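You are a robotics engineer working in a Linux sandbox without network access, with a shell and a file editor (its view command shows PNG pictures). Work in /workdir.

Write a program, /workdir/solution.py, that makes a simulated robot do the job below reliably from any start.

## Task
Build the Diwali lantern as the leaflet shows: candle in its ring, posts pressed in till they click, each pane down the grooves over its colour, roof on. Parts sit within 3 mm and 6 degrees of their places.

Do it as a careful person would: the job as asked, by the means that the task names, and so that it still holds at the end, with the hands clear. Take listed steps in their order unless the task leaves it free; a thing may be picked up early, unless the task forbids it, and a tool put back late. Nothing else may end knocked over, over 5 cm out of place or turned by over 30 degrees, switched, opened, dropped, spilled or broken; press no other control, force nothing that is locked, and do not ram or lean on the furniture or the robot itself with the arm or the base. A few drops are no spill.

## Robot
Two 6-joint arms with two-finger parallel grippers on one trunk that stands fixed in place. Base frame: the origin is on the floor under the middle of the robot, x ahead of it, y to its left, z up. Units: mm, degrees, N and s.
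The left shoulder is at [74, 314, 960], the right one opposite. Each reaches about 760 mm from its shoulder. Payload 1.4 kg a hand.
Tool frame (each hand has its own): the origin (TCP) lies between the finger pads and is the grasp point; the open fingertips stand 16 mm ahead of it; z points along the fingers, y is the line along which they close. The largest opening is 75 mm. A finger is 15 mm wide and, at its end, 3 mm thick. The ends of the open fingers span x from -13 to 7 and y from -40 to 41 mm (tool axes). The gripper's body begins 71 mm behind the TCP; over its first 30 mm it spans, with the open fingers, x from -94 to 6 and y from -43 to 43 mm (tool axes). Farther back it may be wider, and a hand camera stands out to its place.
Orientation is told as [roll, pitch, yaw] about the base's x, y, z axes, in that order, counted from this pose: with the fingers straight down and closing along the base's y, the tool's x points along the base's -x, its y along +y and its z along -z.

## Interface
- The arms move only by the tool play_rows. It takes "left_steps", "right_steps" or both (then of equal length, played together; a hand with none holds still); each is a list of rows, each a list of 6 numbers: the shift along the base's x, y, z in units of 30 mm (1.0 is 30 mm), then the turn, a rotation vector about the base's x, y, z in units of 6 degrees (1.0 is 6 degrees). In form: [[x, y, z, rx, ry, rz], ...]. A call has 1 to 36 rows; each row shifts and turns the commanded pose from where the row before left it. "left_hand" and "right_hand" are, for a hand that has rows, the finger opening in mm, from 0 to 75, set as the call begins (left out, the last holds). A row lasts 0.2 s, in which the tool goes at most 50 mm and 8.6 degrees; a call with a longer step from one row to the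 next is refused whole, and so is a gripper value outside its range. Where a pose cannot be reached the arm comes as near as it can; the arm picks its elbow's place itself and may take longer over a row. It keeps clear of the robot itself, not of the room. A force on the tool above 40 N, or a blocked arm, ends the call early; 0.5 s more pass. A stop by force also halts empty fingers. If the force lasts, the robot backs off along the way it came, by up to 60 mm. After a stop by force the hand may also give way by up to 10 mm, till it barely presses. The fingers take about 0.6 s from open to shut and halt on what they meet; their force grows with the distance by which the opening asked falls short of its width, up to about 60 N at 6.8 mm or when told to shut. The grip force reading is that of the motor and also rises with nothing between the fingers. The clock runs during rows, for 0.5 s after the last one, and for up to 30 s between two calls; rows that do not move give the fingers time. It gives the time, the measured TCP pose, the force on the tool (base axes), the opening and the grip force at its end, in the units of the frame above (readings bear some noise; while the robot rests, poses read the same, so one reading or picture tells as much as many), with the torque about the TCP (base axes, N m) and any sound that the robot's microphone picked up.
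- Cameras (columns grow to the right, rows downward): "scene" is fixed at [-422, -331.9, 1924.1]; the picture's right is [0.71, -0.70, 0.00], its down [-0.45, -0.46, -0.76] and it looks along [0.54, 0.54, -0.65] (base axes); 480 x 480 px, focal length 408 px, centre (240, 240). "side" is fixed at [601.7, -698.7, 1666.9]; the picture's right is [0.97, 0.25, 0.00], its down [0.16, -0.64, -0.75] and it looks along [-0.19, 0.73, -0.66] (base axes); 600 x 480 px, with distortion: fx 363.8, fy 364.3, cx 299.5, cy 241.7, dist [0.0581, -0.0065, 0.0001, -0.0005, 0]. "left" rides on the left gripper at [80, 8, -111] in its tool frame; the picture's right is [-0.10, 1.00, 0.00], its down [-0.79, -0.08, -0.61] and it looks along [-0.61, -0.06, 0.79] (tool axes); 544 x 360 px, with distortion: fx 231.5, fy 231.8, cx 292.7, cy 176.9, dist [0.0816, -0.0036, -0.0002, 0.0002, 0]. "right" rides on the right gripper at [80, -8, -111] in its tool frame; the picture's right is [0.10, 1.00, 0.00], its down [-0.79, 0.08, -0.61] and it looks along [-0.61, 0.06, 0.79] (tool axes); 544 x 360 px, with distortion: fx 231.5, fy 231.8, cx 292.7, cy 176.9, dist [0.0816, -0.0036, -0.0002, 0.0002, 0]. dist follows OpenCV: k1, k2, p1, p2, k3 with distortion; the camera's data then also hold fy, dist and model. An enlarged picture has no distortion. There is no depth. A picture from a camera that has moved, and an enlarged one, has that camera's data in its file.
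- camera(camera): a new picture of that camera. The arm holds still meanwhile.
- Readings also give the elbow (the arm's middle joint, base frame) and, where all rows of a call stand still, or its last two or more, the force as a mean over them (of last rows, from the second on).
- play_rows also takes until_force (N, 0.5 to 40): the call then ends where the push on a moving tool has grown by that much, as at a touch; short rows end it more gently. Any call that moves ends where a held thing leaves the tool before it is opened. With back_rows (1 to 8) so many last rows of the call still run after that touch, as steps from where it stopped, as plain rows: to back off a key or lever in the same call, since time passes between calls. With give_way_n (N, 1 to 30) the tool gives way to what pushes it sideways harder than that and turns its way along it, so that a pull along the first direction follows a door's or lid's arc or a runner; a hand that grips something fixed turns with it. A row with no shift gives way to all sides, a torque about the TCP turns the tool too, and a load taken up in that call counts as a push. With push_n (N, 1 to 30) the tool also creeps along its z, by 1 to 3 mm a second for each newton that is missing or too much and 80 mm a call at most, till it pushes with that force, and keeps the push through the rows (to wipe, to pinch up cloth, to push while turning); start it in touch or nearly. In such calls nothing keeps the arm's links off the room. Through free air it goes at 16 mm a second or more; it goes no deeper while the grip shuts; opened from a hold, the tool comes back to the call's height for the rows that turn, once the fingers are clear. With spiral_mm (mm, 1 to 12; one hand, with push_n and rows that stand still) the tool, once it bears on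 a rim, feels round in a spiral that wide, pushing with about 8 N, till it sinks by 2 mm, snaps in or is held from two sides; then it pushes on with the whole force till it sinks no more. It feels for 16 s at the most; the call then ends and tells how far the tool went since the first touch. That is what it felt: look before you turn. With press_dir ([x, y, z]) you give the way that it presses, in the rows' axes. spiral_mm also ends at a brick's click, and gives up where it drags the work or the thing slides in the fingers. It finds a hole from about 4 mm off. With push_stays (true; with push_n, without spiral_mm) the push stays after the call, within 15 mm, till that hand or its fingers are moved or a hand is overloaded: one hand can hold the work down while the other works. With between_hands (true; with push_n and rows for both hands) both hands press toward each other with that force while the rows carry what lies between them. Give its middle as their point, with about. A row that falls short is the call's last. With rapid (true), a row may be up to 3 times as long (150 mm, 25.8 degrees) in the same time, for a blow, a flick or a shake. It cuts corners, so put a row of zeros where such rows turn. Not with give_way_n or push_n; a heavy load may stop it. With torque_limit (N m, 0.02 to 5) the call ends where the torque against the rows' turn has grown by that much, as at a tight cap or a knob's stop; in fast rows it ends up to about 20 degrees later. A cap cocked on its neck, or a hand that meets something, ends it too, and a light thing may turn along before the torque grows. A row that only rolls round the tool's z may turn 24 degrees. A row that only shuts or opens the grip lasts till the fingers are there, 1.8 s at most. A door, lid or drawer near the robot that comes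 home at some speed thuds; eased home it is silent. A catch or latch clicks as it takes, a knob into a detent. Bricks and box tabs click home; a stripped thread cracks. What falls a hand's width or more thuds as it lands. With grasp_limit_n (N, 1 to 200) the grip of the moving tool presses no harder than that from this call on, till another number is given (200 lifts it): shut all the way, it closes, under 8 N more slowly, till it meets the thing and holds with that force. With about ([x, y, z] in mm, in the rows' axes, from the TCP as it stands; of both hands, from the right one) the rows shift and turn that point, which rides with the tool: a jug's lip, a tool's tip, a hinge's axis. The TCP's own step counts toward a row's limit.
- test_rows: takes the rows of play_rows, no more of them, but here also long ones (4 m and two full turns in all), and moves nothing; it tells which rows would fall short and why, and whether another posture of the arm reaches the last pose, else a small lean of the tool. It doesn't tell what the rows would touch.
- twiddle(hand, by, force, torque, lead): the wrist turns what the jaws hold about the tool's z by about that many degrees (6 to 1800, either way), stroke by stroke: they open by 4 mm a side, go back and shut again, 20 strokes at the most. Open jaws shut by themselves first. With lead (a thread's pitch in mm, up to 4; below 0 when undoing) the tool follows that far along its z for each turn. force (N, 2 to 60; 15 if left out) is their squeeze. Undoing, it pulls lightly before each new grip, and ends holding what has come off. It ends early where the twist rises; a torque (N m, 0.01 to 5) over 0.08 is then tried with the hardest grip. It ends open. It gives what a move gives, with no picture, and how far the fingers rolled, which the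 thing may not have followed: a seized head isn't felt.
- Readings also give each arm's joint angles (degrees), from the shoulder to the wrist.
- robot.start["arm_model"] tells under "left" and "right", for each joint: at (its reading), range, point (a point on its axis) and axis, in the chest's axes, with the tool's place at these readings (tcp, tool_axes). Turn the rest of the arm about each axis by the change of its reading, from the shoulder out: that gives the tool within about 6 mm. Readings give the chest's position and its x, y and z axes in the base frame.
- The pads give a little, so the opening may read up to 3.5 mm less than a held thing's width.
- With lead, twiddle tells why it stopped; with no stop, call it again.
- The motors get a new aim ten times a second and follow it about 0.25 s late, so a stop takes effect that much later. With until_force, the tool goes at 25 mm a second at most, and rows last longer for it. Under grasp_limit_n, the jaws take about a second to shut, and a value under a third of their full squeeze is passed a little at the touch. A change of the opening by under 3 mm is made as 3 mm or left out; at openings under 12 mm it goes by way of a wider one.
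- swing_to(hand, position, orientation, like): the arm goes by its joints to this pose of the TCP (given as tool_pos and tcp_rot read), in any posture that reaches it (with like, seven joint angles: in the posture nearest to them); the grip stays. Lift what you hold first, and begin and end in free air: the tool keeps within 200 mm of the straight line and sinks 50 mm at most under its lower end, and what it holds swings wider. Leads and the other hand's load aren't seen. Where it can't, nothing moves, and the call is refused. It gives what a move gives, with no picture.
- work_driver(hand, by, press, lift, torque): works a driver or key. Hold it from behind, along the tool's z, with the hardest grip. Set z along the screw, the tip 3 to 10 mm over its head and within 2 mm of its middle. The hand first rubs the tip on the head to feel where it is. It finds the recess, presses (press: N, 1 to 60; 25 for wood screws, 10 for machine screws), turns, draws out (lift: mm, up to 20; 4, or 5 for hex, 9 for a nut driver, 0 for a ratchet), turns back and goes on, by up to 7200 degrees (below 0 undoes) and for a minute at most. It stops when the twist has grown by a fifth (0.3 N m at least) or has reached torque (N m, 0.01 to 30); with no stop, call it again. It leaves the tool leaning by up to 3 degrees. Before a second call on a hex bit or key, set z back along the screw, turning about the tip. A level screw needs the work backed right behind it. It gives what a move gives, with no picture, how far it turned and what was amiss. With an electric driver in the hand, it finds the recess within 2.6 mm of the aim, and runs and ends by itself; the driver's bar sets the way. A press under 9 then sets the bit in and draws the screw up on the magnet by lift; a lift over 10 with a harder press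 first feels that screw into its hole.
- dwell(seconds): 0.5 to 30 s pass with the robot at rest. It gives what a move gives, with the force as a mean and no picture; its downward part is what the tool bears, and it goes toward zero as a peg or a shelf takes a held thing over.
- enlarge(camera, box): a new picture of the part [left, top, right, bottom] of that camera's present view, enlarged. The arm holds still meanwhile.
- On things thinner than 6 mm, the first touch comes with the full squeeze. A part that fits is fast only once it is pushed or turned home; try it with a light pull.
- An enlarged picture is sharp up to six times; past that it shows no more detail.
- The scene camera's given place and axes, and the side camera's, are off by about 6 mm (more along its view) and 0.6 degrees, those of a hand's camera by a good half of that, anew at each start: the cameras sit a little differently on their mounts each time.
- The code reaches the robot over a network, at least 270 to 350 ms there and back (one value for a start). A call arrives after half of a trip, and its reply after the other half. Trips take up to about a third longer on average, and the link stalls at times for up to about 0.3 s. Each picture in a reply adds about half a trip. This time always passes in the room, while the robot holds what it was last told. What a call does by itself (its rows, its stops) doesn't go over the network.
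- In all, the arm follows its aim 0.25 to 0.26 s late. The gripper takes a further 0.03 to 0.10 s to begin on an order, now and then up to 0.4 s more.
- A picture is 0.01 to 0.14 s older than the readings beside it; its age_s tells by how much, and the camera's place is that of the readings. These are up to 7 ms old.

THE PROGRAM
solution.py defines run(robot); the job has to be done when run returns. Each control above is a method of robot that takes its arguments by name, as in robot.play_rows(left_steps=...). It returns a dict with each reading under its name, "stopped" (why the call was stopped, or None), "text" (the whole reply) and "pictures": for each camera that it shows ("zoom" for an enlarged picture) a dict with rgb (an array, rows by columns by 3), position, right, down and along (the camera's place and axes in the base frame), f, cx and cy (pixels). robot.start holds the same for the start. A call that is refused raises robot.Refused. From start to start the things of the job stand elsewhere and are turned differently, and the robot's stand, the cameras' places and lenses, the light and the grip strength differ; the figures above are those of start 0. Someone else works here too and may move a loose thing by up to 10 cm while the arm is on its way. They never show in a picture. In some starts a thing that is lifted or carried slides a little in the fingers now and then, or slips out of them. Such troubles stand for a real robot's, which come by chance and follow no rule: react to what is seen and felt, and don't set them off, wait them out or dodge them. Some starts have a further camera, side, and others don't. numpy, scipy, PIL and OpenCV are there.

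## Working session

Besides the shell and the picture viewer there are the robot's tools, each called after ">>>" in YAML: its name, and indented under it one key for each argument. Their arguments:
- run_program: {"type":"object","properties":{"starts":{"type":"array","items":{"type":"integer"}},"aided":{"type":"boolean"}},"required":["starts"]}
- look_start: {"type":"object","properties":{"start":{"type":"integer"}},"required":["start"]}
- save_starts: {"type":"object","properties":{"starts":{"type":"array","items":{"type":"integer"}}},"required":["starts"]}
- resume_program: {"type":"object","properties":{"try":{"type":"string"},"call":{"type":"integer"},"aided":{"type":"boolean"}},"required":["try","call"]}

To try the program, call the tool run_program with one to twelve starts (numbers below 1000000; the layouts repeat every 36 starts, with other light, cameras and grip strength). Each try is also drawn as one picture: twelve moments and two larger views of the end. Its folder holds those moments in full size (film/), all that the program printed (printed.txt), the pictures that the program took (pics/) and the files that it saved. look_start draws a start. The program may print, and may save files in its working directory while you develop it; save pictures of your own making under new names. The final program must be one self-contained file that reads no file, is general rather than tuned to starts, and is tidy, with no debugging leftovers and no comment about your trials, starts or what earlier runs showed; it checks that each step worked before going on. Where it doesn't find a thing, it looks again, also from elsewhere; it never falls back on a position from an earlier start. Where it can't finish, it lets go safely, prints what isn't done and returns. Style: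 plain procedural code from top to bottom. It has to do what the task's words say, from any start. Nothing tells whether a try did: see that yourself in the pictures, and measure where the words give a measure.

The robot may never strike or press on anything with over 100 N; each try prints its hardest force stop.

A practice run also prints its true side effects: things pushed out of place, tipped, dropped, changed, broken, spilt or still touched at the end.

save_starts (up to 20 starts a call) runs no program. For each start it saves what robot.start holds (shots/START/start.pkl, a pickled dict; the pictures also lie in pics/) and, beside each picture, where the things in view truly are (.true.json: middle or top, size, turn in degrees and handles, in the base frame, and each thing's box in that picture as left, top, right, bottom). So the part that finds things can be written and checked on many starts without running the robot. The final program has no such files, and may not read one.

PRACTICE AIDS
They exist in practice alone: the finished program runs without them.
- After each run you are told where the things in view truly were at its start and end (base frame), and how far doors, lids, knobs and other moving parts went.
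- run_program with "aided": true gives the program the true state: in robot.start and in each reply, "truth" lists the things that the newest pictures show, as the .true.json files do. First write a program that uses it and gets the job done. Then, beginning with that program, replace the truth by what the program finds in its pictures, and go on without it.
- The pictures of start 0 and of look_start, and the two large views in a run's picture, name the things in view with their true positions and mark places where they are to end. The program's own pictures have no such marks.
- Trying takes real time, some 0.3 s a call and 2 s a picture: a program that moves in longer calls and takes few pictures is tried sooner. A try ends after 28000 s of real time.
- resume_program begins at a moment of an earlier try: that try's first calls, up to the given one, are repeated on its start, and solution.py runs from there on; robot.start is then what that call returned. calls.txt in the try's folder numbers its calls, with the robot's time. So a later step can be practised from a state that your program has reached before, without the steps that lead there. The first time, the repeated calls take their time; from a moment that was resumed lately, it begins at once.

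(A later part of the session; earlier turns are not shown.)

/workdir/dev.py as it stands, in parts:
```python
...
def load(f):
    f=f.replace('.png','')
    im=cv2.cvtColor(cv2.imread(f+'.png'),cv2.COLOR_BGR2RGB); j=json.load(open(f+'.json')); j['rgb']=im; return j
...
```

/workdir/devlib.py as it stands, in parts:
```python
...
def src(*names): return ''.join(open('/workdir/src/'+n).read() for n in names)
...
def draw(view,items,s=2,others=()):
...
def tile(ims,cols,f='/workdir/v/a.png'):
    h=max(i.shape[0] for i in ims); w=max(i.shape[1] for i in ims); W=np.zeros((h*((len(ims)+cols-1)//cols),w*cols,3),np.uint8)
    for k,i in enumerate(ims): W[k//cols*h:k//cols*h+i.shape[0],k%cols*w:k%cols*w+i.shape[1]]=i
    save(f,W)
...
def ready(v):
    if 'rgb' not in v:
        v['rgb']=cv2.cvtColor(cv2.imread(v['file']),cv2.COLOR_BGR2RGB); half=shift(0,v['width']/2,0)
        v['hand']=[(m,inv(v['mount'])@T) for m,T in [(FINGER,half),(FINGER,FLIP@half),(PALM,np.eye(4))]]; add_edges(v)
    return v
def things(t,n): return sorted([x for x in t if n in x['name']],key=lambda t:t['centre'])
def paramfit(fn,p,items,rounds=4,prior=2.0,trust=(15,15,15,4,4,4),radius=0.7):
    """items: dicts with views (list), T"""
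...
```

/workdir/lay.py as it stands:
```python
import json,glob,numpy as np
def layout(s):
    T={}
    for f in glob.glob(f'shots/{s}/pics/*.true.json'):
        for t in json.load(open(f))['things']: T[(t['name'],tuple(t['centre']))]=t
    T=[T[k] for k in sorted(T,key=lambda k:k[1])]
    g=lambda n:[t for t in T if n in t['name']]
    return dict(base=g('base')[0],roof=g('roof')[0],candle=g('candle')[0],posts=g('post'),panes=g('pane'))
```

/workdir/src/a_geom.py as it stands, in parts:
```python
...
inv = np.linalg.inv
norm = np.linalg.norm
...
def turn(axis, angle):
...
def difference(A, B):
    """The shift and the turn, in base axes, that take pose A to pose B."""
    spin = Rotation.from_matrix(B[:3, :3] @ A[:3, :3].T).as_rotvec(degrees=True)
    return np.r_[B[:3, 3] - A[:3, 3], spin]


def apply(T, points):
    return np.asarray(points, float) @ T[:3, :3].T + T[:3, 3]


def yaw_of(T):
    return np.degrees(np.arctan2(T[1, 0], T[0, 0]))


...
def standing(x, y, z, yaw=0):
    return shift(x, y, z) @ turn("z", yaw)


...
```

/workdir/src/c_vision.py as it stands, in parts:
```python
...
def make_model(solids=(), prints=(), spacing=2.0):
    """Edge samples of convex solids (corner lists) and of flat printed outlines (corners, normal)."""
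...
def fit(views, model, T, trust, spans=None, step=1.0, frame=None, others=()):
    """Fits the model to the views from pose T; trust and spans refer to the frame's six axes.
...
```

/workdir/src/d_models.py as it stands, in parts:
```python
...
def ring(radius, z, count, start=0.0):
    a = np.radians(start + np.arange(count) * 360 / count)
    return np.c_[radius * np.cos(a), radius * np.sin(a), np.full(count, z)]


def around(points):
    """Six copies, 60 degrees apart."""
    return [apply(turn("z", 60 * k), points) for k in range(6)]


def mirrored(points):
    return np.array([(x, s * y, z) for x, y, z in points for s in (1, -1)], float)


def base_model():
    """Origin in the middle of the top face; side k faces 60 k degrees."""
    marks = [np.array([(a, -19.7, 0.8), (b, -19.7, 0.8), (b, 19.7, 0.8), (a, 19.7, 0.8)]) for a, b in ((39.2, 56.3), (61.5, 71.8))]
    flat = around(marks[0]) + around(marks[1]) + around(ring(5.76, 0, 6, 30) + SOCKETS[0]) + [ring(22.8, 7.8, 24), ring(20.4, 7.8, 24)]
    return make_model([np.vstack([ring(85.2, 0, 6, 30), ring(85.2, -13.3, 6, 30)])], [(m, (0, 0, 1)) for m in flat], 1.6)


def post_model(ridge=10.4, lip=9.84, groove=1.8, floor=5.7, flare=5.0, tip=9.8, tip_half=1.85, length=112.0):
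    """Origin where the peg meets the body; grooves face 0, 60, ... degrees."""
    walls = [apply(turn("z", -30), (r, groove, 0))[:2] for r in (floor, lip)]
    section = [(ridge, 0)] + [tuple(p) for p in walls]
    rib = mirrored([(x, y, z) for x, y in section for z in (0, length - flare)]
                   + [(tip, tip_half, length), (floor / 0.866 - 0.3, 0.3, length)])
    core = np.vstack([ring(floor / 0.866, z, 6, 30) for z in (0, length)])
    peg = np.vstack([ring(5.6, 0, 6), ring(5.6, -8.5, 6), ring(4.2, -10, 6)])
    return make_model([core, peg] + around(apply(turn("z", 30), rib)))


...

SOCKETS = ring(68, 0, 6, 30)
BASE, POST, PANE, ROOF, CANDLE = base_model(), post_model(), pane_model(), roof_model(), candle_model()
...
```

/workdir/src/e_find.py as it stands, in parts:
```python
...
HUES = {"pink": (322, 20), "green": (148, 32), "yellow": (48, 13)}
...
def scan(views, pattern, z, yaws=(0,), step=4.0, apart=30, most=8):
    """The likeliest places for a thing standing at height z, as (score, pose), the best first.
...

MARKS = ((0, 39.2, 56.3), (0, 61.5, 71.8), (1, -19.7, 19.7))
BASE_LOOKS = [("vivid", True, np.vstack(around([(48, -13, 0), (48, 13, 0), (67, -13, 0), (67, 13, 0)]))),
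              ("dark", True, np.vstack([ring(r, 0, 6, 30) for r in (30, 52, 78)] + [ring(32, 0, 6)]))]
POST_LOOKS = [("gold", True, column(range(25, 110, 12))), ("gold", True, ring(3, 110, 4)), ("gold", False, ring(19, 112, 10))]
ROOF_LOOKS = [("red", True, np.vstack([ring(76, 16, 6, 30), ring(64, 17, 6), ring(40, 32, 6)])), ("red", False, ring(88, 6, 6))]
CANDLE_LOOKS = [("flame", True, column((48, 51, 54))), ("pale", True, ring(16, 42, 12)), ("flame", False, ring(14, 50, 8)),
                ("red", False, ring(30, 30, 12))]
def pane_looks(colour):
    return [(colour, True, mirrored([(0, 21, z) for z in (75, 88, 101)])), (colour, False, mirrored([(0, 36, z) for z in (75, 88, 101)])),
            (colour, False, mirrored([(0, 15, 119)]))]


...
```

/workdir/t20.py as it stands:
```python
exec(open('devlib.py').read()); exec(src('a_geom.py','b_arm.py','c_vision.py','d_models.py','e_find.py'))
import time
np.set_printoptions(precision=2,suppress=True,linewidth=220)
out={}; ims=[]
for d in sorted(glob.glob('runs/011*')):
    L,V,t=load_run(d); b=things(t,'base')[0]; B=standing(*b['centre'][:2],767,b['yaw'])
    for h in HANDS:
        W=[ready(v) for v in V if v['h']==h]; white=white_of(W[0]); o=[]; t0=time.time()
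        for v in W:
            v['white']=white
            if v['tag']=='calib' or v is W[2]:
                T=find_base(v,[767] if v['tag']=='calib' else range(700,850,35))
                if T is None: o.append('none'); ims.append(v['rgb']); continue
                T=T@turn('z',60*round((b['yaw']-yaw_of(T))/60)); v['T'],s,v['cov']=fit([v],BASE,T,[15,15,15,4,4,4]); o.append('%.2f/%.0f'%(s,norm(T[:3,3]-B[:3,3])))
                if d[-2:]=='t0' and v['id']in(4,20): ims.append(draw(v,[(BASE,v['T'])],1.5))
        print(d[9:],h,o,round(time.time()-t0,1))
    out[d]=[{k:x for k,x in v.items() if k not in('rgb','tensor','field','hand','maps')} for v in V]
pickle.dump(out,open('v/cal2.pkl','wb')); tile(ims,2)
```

```bash
cd /workdir && python3 - <<'E'
s=open('src/d_models.py').read()
i=s.index('def base_model'); j=s.index('def post_model')
s=s[:i]+'''def base_model():
    """Origin in the middle of the top face; side k faces 60 k degrees."""
    marks = [np.array([(a, -20.3, 0.8), (b, -20.3, 0.8), (b, 20.3, 0.8), (a, 20.3, 0.8)]) for a, b in ((40.3, 57.95), (63.3, 73.9))]
    flat = around(marks[0]) + around(marks[1]) + around(ring(5.93, 0, 6, 30) + SOCKETS[0]) + [ring(23.5, 8, 24), ring(21, 8, 24)]
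    return make_model([np.vstack([ring(87.7, 0, 6, 30), ring(87.7, -13.6, 6, 30)])], [(m, (0, 0, 1)) for m in flat], 1.6)


'''+s[j:]
s=s.replace("ring(68, 0, 6, 30)","ring(70, 0, 6, 30)")
open('src/d_models.py','w').write(s)
s=open('src/e_find.py').read()
s=s.replace("MARKS = ((0, 39.2, 56.3), (0, 61.5, 71.8), (1, -19.7, 19.7))","MARKS = ((0, 40.3, 57.95), (0, 63.3, 73.9), (1, -20.3, 20.3))").replace("[(48, -13, 0), (48, 13, 0), (67, -13, 0), (67, 13, 0)]","[(49, -13, 0), (49, 13, 0), (68, -13, 0), (68, 13, 0)]").replace("(30, 52, 78)","(31, 54, 80)")
open('src/e_find.py','w').write(s)
E
python3 t20.py | cut -c1-110 | head -4; python3 t27.py; python3 - <<'E'
from lay import *
for s in range(36):
    L=layout(s)
    if L['roof']['tilt']: print(s,L['roof'])
E
```

```text
start0 left ['0.81/10', '0.91/9', '0.90/12', '0.97/8', '0.93/10', '0.85/6'] 3.0
start0 right ['none', '0.73/24', '0.85/29', '0.90/28', '0.88/29', '0.87/24'] 4.2
start11 left ['0.75/14', '0.89/2', '0.89/1', '0.91/3', '0.88/3', '0.86/5'] 1.5
start11 right ['0.76/27', '0.80/19', '0.79/26', '0.92/29', '0.90/31', '0.90/28'] 2.1
start0 [-1.72 -0.09 -0.13 -1.21  0.22 -2.54] [-1.35 -0.32  1.22  2.01 -2.09  0.97] base [  2.24 -12.31   0.13] -1.3 rms [0.63 0.68 1.01 0.82 0.9  0.97]
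    spread [1.08 1.13 1.24]
start11 [-1.99  0.02 -0.07  0.02  0.77  3.97] [-1.61  0.28  0.2   3.84  0.67 -0.73] base [ -5.9  -10.89   0.19] -1.3 rms [0.77 0.78 0.76 1.22 0.47 0.93]
    spread [1.47 1.4  1.62]
start15 [ 0.6   0.55 -0.48 -1.98 -1.75  4.99] [ 0.71  0.15 -0.27 -2.53 -1.71 -2.24] base [11.8   0.48 -1.22] 0.1 rms [0.67 0.5  0.8  1.26 1.   0.92]
    spread [1.21 0.91 1.45]
start25 [-1.51 -0.27  0.06 -0.52  0.21  2.74] [-1.78 -0.29  1.16  2.54  0.87  2.45] base [ -0.34 -11.66   0.93] -1.9 rms [0.5  0.65 0.82 0.92 0.84 0.44]
    spread [0.92 1.21 1.58]
start27 [ 1.07 -0.28  0.46  3.19  0.85 -0.3 ] [ 0.86 -0.08 -0.48  0.9   0.4  -1.03] base [-3.9   4.92  2.47] 1.4 rms [0.88 0.83 0.61 0.73 0.67 0.78]
    spread [1.67 1.3  1.38]
start29 [-2.59 -0.12 -0.16 -1.1   2.37 -0.81] [-1.21  0.37  0.14  3.01 -2.15 -0.87] base [-0.62 -7.36 -0.12] -1.7 rms [0.81 1.09 0.68 0.49 0.57 1.19]
    spread [1.51 1.79 1.72]
start3 [ 0.96 -0.13  0.43  2.03  1.21  1.94] [ 1.22 -0.43  0.48 -1.   -0.52  0.71] base [-4.07  7.22  0.96] 1.4 rms [0.61 0.86 0.62 0.79 0.97 0.61]
    spread [1.15 1.42 1.34]
start7 [0.51 0.25 0.8  2.5  0.55 1.68] [ 0.39  0.05  0.77  1.49 -0.49  0.42] base [-8.24  3.07 -1.28] 0.4 rms [0.68 0.66 0.75 0.47 0.73 0.62]
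    spread [1.22 1.1  1.48]
27 {'name': 'lantern roof', 'centre': [251.0, -474.0, 789.0], 'size': [150.0, 173.0, 74.0], 'yaw': 54.0, 'tilt': 5, 'foot_top_z': [744.0, 833.0]}
31 {'name': 'lantern roof', 'centre': [372.0, -441.0, 790.0], 'size': [150.0, 173.0, 74.0], 'yaw': 25.0, 'tilt': 5, 'foot_top_z': [743.0, 836.0]}
```

```bash
cd /workdir && cat > t29.py <<'E'
exec(open('devlib.py').read()); exec(src('a_geom.py','b_arm.py','c_vision.py','d_models.py','e_find.py','f_calib.py','z_dbg.py'))
import time
np.set_printoptions(precision=0,suppress=True,linewidth=220)
res=pickle.load(open('v/cal3.pkl','rb')); ims=[]
for d,R in res.items():
    t=R['truth']; b=things(t,'base')[0]; B=standing(*b['centre'][:2],767,b['yaw']); T=R['base']; T=T@turn('z',60*round((b['yaw']-yaw_of(T))/60)); G=T@inv(B); z=T[2,3]-14
    W=[ready(v) for v in R['V'] if v['tag']=='survey']; t0=time.time()
    for name,pat,zz,yaws in [('post',POST_LOOKS,z+14,(0,)),('candle',CANDLE_LOOKS,z,(0,)),('roof',ROOF_LOOKS,z,range(0,60,15))]+[(c,pane_looks(c),z,(0,)) for c in HUES]:
        P=apply(G,[x['centre'] for x in things(t,name)])[:,:2]; F=scan(W,pat,zz,yaws,3.0 if name!='roof' else 6.0,apart=30 if name!='roof' else 100,most=len(P)+2)
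        print(d[9:],name,' '.join('%.2f/%.0f'%(s,norm(P-T[:2,3],axis=1).min()) for s,T in F),end=' | ')
    print('%.1fs'%(time.time()-t0))
    if d[-3:] in('t27','rt7'): ims+=[v['rgb'] for v in W]
    for v in W: v.clear()
tile(ims,3)
E
python3 t29.py | sed 's/| start[0-9]* /| /g'
```

```text
start0 post 0.61/14 0.37/32 0.36/20 0.24/15 0.22/31 0.22/11 0.20/12 0.17/23 | candle 0.69/2 0.21/251 | roof 0.82/15 0.32/556 0.26/119 | pink 0.93/6 0.66/3 0.56/29 0.39/34 | green 0.79/6 0.70/5 0.42/37 0.40/34 | yellow 0.89/12 0.81/15 0.58/23 0.49/387 | 1.8s
start11 post 0.86/25 0.63/315 0.57/19 0.50/264 0.42/24 0.33/25 0.31/10 0.31/15 | candle 0.58/2 | roof 0.91/7 0.27/594 0.26/107 | pink 0.91/16 0.78/3 0.60/20 0.38/35 | green 0.91/2 0.71/8 0.43/63 0.42/37 | yellow 0.83/18 0.65/376 0.62/11 0.59/12 | 1.8s
start15 post 0.75/37 0.63/25 0.57/32 0.47/27 0.47/23 0.30/36 0.30/32 0.28/312 | candle 0.43/4 0.13/793 0.11/764 | roof 0.65/6 0.33/100 0.29/106 | pink 0.87/1 0.82/4 0.51/41 0.38/39 | green 0.98/4 0.69/4 0.44/40 0.37/42 | yellow 1.00/2 0.64/2 0.48/417 0.48/340 | 2.2s
start25 post 0.83/22 0.43/16 0.36/302 0.32/31 0.29/34 0.23/20 0.22/23 0.21/17 | candle 0.30/7 0.28/192 0.23/280 | roof 0.88/10 0.27/110 0.23/110 | pink 0.95/12 0.79/11 0.64/20 0.47/310 | green 0.87/6 0.76/5 0.49/26 0.46/35 | yellow 0.80/4 0.47/315 0.46/428 0.45/319 | 1.7s
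start27 post 0.61/24 0.56/23 0.40/32 0.32/18 0.22/510 0.22/37 0.20/18 0.19/318 | candle 0.34/4 | roof 0.44/465 0.37/73 0.25/90 | pink 0.92/5 0.70/3 0.40/37 0.39/39 | green 0.83/2 0.81/5 0.39/37 0.38/35 | yellow 0.98/5 0.67/4 0.47/316 0.43/416 | 1.7s
start29 post 0.47/28 0.44/21 0.36/12 0.30/356 0.30/26 0.27/544 0.25/8 0.25/41 | candle 0.61/4 0.19/285 0.12/557 | roof 0.86/10 0.42/415 0.32/619 | pink 0.98/6 0.41/31 0.36/0 0.28/344 | green 0.84/1 0.47/3 0.39/38 0.38/35 | yellow 0.91/2 0.73/3 0.42/422 0.40/231 | 0.9s
start3 post 0.43/31 0.31/84 0.31/9 0.31/11 0.31/10 0.30/11 0.24/35 0.19/368 | candle 0.64/3 0.12/561 | roof 0.86/6 0.42/390 0.31/106 | pink 0.93/10 0.52/3 0.41/41 0.39/28 | green 0.86/8 0.70/1 0.39/39 0.38/31 | yellow 0.85/0 0.71/4 0.49/277 0.43/30 | 0.9s
start7 post 0.76/37 0.75/38 0.69/27 0.48/25 0.41/245 0.37/22 0.34/222 0.31/19 | candle 0.12/2 0.11/716 0.11/170 | roof 0.74/8 0.39/305 0.29/109 | pink 0.97/10 0.83/6 0.47/33 0.41/39 | green 1.00/7 0.79/5 0.41/38 0.40/30 | yellow 1.00/5 0.75/20 0.57/335 0.51/13 | 1.3s
```

View /workdir/v/a.png

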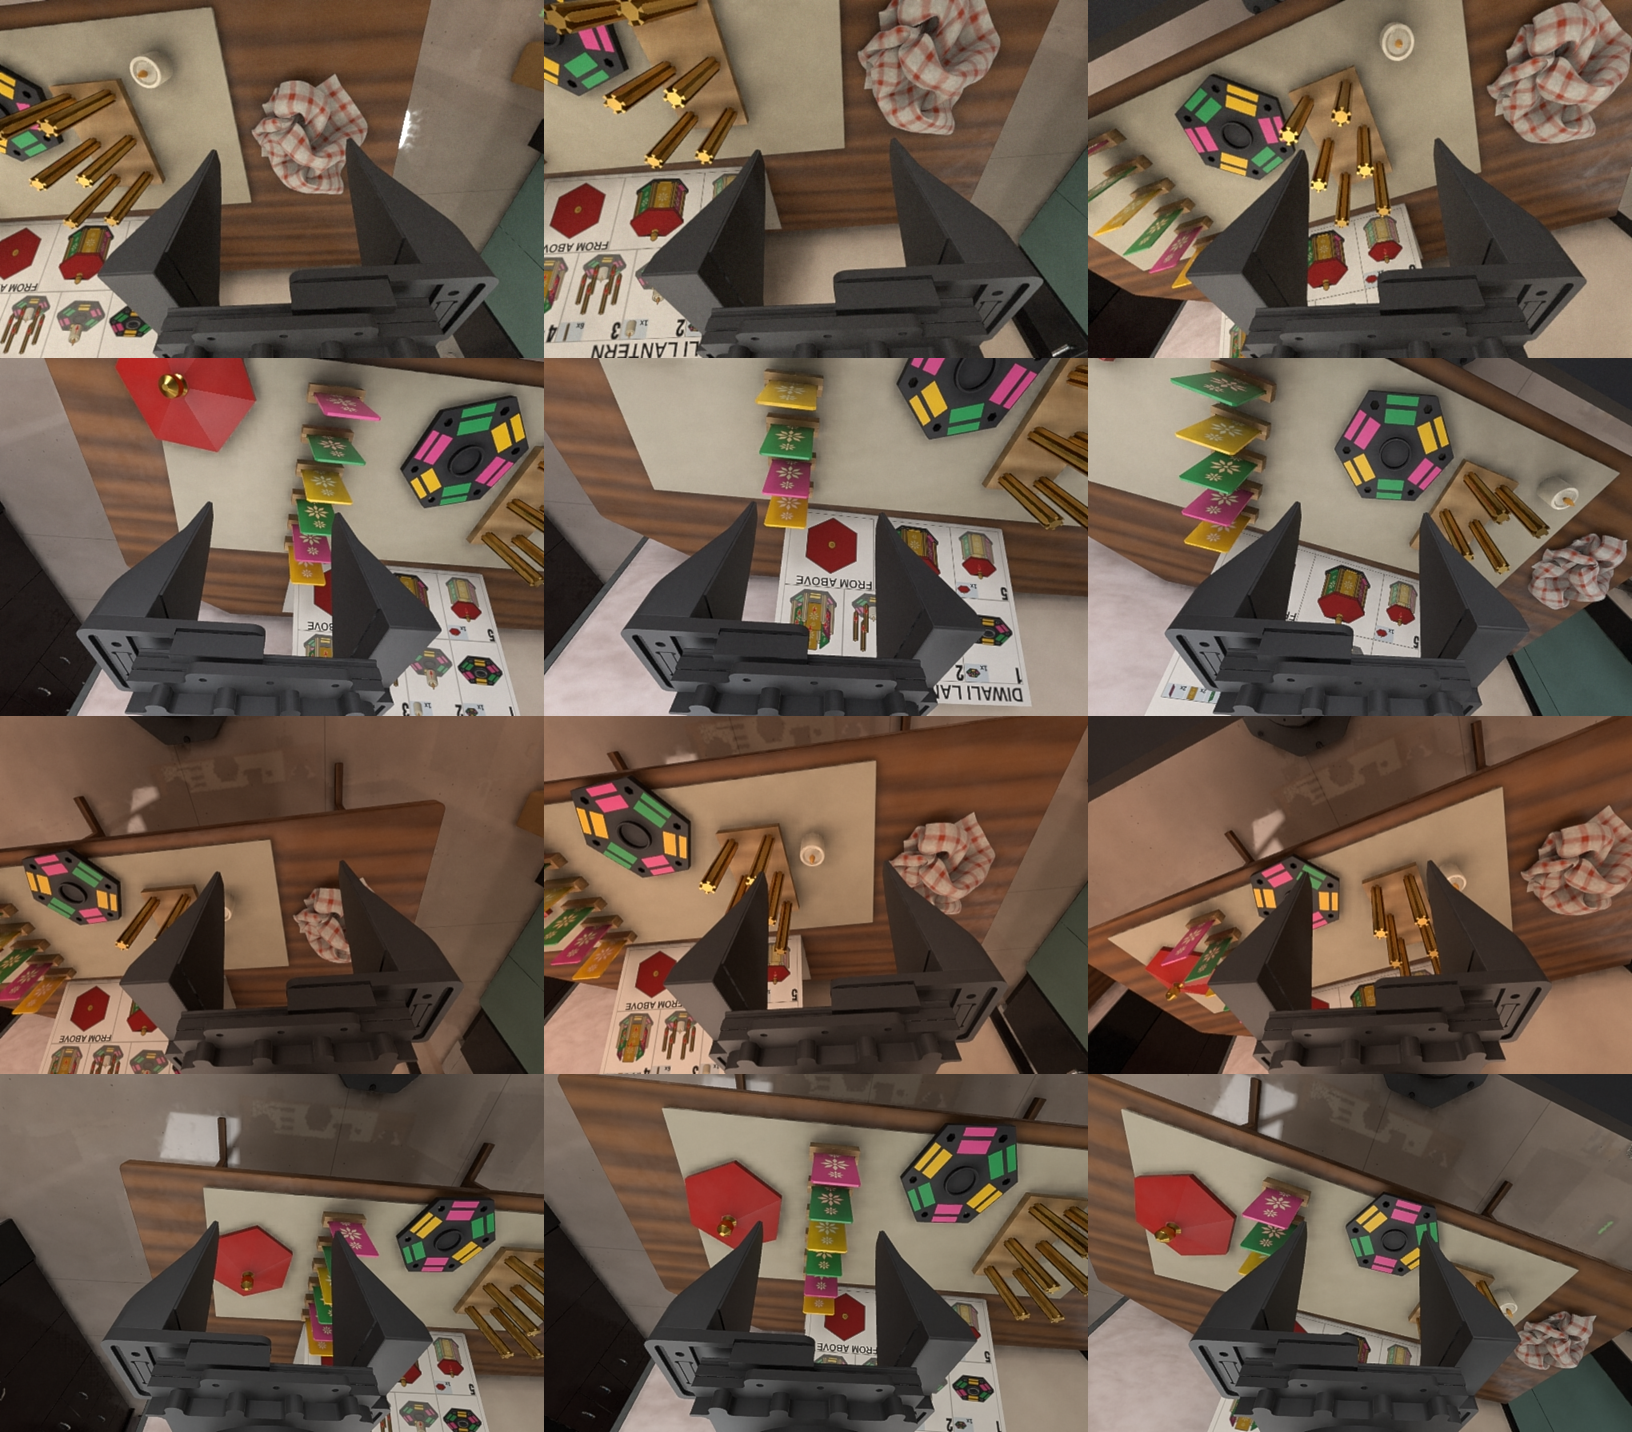

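```bash
cd /workdir && cat > t30.py <<'E'
exec(open('devlib.py').read()); exec(src('a_geom.py','b_arm.py','c_vision.py','d_models.py','e_find.py','f_calib.py','z_dbg.py'))
np.set_printoptions(precision=1,suppress=True,linewidth=220)
res=pickle.load(open('v/cal3.pkl','rb'))
def cases(tag,name,k=0):
    for d,R in res.items():
        t=R['truth']; b=things(t,'base')[0]; B=standing(*b['centre'][:2],767,b['yaw']); T=R['base']; T=T@turn('z',60*round((b['yaw']-yaw_of(T))/60)); G=T@inv(B)
        x=things(t,name)[k]
        for v in R['V']:
            if v['tag']==tag: yield d[9:],ready(v),G@standing(*x['centre'][:2],753,x['yaw']),G,t
if __name__=='__main__':
    ims=[]
    for tag,name,k,M,off in(('candle','candle',0,CANDLE,np.eye(4)),('post','post',1,POST,standing(0,0,14,90)),('posttop','post',1,POST,standing(0,0,14,90)),('roof','roof',0,ROOF,np.eye(4)),('pane','pane',0,PANE,turn('z',90))):
        o=[]
        for i,(d,v,T0,G,t) in enumerate(cases(tag,name,k)):
            T0=T0@off; T,s,c=fit([v],M,T0,[5,5,2,.5,.5,3],[8,8,0,0,0,0],1.0); o.append('%.2f %s'%(s,(T-T0)[:3,3]))
            if i in(1,3,6): ims.append(draw(v,[(M,T)],1.25))
        print(tag,*o)
    tile(ims,3)
E
python3 t30.py
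```

```text
candle 0.63 [-1.2  4.2 -1. ] 0.81 [-0.7  3.  -2.1] 0.65 [ 1.4  3.  -1.7] 0.57 [ 0.2  2.5 -2.3] 0.72 [-0.4  4.1 -2.9] 0.00 [-0.4  0.  -0.1] 0.63 [-3.2  4.8 -0.7] 0.73 [-3.   4.2 -1.8] 0.69 [ 1.2  0.8 -2.7] 0.64 [-0.4  1.3 -3.2] 0.75 [ 1.6  5.7 -1. ] 0.67 [ 1.7  5.2 -1.8] 0.67 [ 0.2  5.9 -1. ] 0.67 [-0.7  5.1 -1.4] 0.68 [-2.   3.6 -2. ] 0.77 [-2.3  4.1 -3.7]
post 0.78 [-2.   0.8  2. ] 0.82 [-1.9  1.8  1.9] 0.84 [-2.7  1.6  1.2] 0.83 [-3.3  1.5  2.7] 0.84 [-2.1  1.9  2.5] 0.76 [0.3 1.2 2.4] 0.84 [-1.7  2.6  2.7] 0.93 [-3.2  1.6  1.2]
posttop 0.98 [-2.   0.6  2.3] 0.96 [-1.6  1.7  1.9] 0.98 [-2.5  1.5  1.7] 0.97 [-3.3  1.4  2.8] 0.99 [-1.9  2.   2.8] 0.95 [-1.3  1.9  3.4] 1.00 [-1.7  2.7  3. ] 0.99 [-3.8  2.2  1.3]
roof 0.37 [-6.6 -1.7 -2.5] 0.51 [-5.8 -4.8 -1.9] 0.50 [-1.5 -1.3 -1.4] 0.46 [-3.5 -3.5 -0.1] 0.52 [ 2.2 -7.1  0.5] 0.51 [ 2.6 -5.7  1.6] 0.36 [-6.4 -0.6  0.2] 0.41 [-8.2  1.5  0.4] 0.21 [-5.6 -3.7 -0.5] 0.21 [-5.9 -4.2 -0.4] 0.51 [-1.2 -7.3 -0.1] 0.53 [-1.4 -6.  -0.4] 0.37 [-8.5 -4.9  1. ] 0.48 [-1.8 -2.9 -1.6] 0.39 [-6.2 -3.4  0.1] 0.44 [-2.7 -3.8  0.1]
pane 0.66 [-3.6 -1.  -1.6] 0.75 [-2.3  0.  -0.5] 0.61 [ 2.9 -2.7 -1.5] 0.67 [-2.4  0.1 -1.1] 0.37 [-2.9  1.9 -0.9] 0.52 [-0.8 -2.5 -0.5] 0.72 [-1.9 -0.6 -1. ] 0.76 [-0.6 -1.  -2.2]
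```

View /workdir/v/a.png

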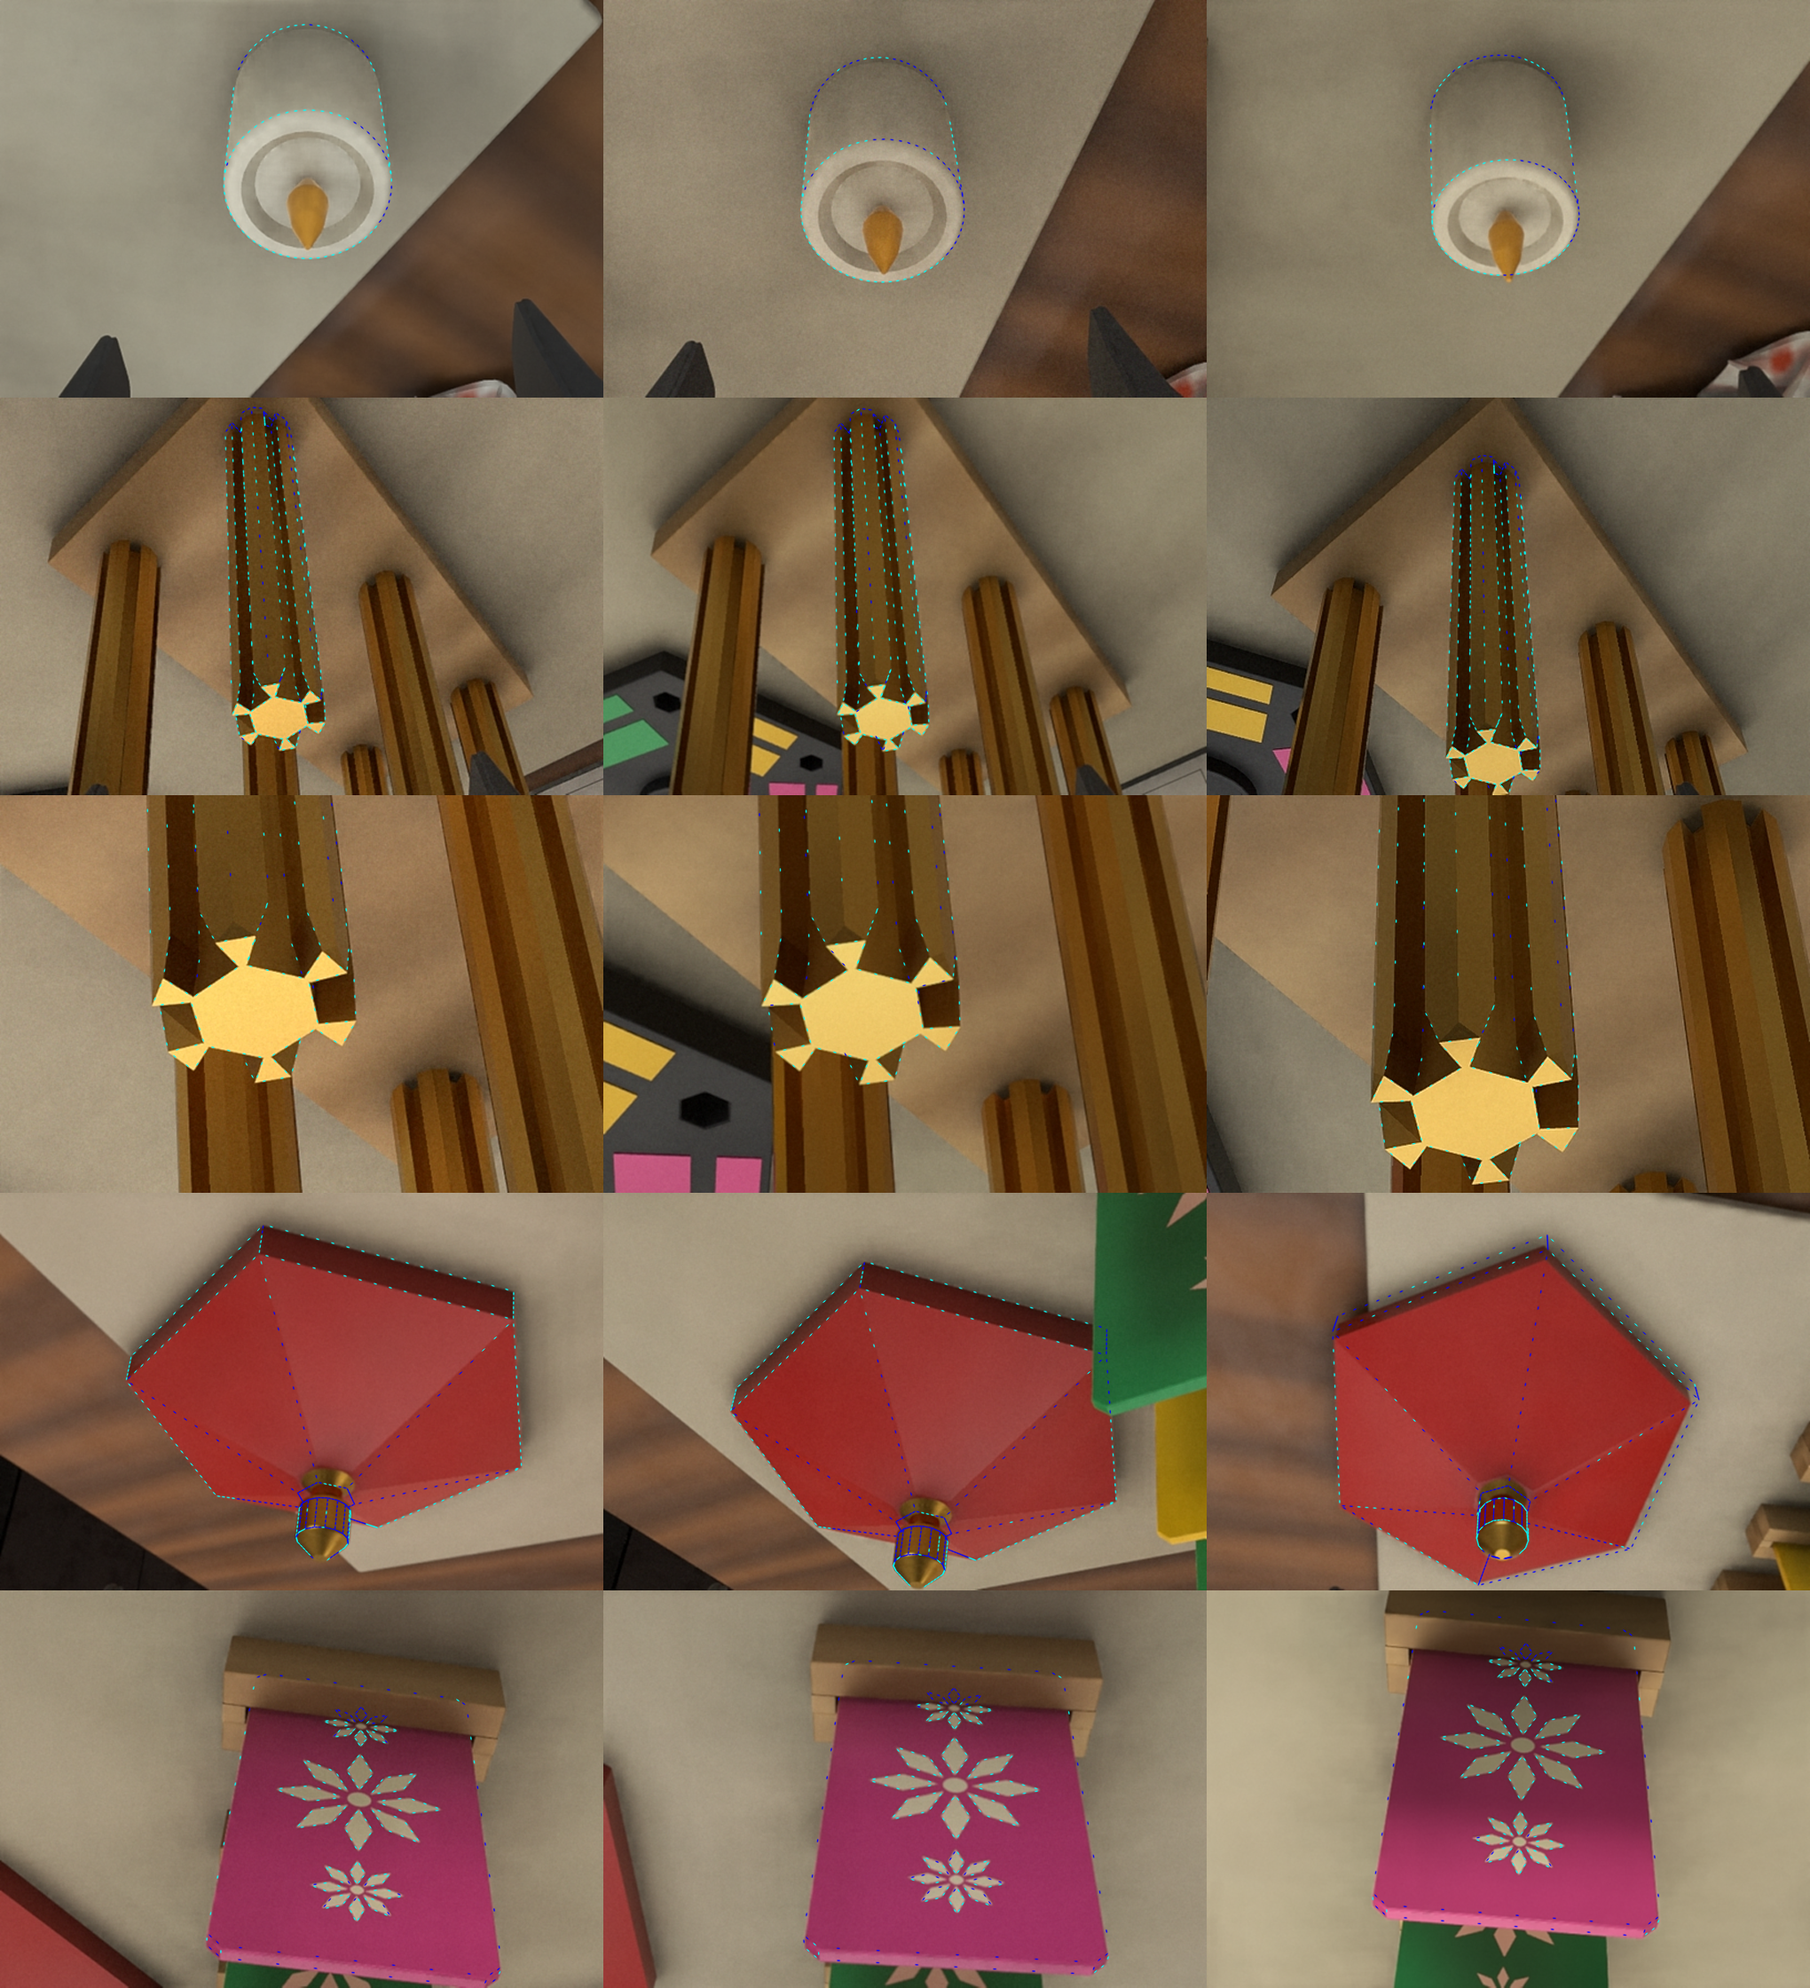

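```bash
cd /workdir && cat > t31.py <<'E'
exec(open('t30.py').read().split("if __name__")[0])
def go(tags,name,k,off,fn,p,rounds=6,trust=(5,5,2,.4,.4,3),others=lambda T:(),skip=()):
    items=[]
    for tag in tags:
        for d,v,T0,G,t in cases(tag,name,k):
            T0=T0@off; T,s,c=fit([v],fn(**p),T0,trust,[8,8,0,0,0,0],1.0,others=others(T0))
            if s>.3 and d not in skip: items.append(dict(views=[v],T=T,T0=T0,trust=trust,others=others(T)))
    p=paramfit(fn,p,items,rounds,radius=.8); p=paramfit(fn,p,items,3,radius=.4)
    E=np.array([difference(it['T0'],it['T']) for it in items]); print('offset',E.mean(0),E.std(0))
    return [draw(it['views'][0],[(fn(**p),it['T'])],1.25,it['others']) for it in items[1::len(items)//3][:3]]
import io,contextlib
def quiet(f):
    b=io.StringIO()
    with contextlib.redirect_stdout(b): r=f()
    print(*b.getvalue().splitlines()[-4:],sep='\n'); return r
ims=[]
RACK=make_model([mirrored([(x,30,z) for x in(-30,30) for z in(-.1,-14)])]); HOLDER=make_model([mirrored([(x,35,z) for x in(-8,8) for z in(0,21)])])
ims+=quiet(lambda:go(['post','posttop'],'post',1,standing(0,0,14,90),lambda **k:post_model(**k),dict(ridge=10.6,lip=10,groove=1.8,floor=5.8,flare=5,tip=10,tip_half=1.85),others=lambda T:[(RACK,T)]))
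def pm(half,across,up,apart,mid,r0,r1,w,small,cham):
    sheet = mirrored([(x, y, z) for x in (-1.5, 1.5) for y, z in ((half - cham, 0), (half, cham), (half, 108-cham), (half - cham, 108))])
    petal = np.array([(0, r0, 0), (0, r1, w), (0, 1, 0), (0, r1, -w)])
    return make_model([sheet], [(apply(turn("x", 45 * k), petal) * (0, size * across, size * up) + (1.5 * face, 0, z), (face, 0, 0))
                                for size, z in ((small, mid - apart), (1, mid), (small, mid + apart)) for k in range(8) for face in (1, -1)], 3)
ims+=quiet(lambda:go(['pane'],'pane',0,turn('z',90),lambda **k:pm(half=28.4,mid=54,**k),dict(across=19.5,up=19.5,apart=32,r0=.2,r1=.58,w=.16,small=.5,cham=3),others=lambda T:[(HOLDER,T)],rounds=10))
def cm(h,inner,dip,dipr):
    return make_model([np.vstack([ring(19, 0, 32), ring(19, h, 32)])],[(ring(inner,h,24),(0,0,1)),(ring(dipr,h-dip,24),(0,0,1))])
ims+=quiet(lambda:go(['candle'],'candle',0,np.eye(4),lambda **k:cm(dip=.01,dipr=.1,**k),dict(h=42,inner=15)))
def rm(skirt,peak,kr,k0,k1,tr,collar,cz):
    cover = np.vstack([ring(86.6, 0, 6, 30), ring(86.6, skirt, 6, 30), ring(8, peak, 6, 30)])
    knob = np.vstack([ring(kr, k0, 24), ring(kr, k1, 24), ring(tr, 74, 24)])
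    return make_model([cover, knob,np.vstack([ring(collar,cz,24),ring(5,cz+6,24)])])
ims+=quiet(lambda:go(['roof'],'roof',0,np.eye(4),rm,dict(skirt=12,peak=43,kr=10.5,k0=55,k1=66,tr=2.5,collar=10.5,cz=42),skip=('start27',),rounds=10))
tile(ims,3)
E
python3 t31.py
```

```text
ridge=10.57 lip=10.03 groove=1.89 floor=5.88 flare=5.17 tip=10.01 tip_half=2.04 share 0.92
ridge=10.57 lip=10.03 groove=1.89 floor=5.88 flare=5.17 tip=10.01 tip_half=2.04 share 0.92
sd [0.1 0.  0.  0.  0.2 0.1 0. ]
offset [-0.5  0.5  0.4  0.  -0.3 -0.1] [1.  0.6 0.7 0.1 0.2 0.3]
across=18.07 up=17.79 apart=31.40 r0=0.29 r1=0.94 w=0.19 small=0.37 cham=2.92 share 0.39
across=17.79 up=17.54 apart=31.63 r0=0.31 r1=1.02 w=0.25 small=0.33 cham=2.93 share 0.32
sd [0.6 0.6 0.1 0.1 0.1 0.  0.1 0.1]
offset [-1.5 -0.4 -2.7 -0.   0.8 -0.1] [1.7 2.7 1.7 0.6 0.3 0.5]
h=41.20 inner=14.97 share 0.61
h=41.17 inner=14.97 share 0.61
sd [0.1 0. ]
offset [-0.4  4.  -0.2  0.6  0.2  0. ] [2.  1.5 1.1 0.3 0.4 1.9]
skirt=11.60 peak=42.27 kr=10.74 k0=51.61 k1=65.05 tr=3.30 collar=9.93 cz=40.50 share 0.76
skirt=11.60 peak=42.27 kr=10.74 k0=51.61 k1=65.05 tr=3.30 collar=9.95 cz=40.50 share 0.75
sd [0.1 0.1 0.  0.1 0.1 0.2 0.6 0.2]
offset [-3.3 -3.9 -0.1 -0.6  0.5  0.1] [3.5 2.4 1.8 0.3 0.4 0.4]
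```

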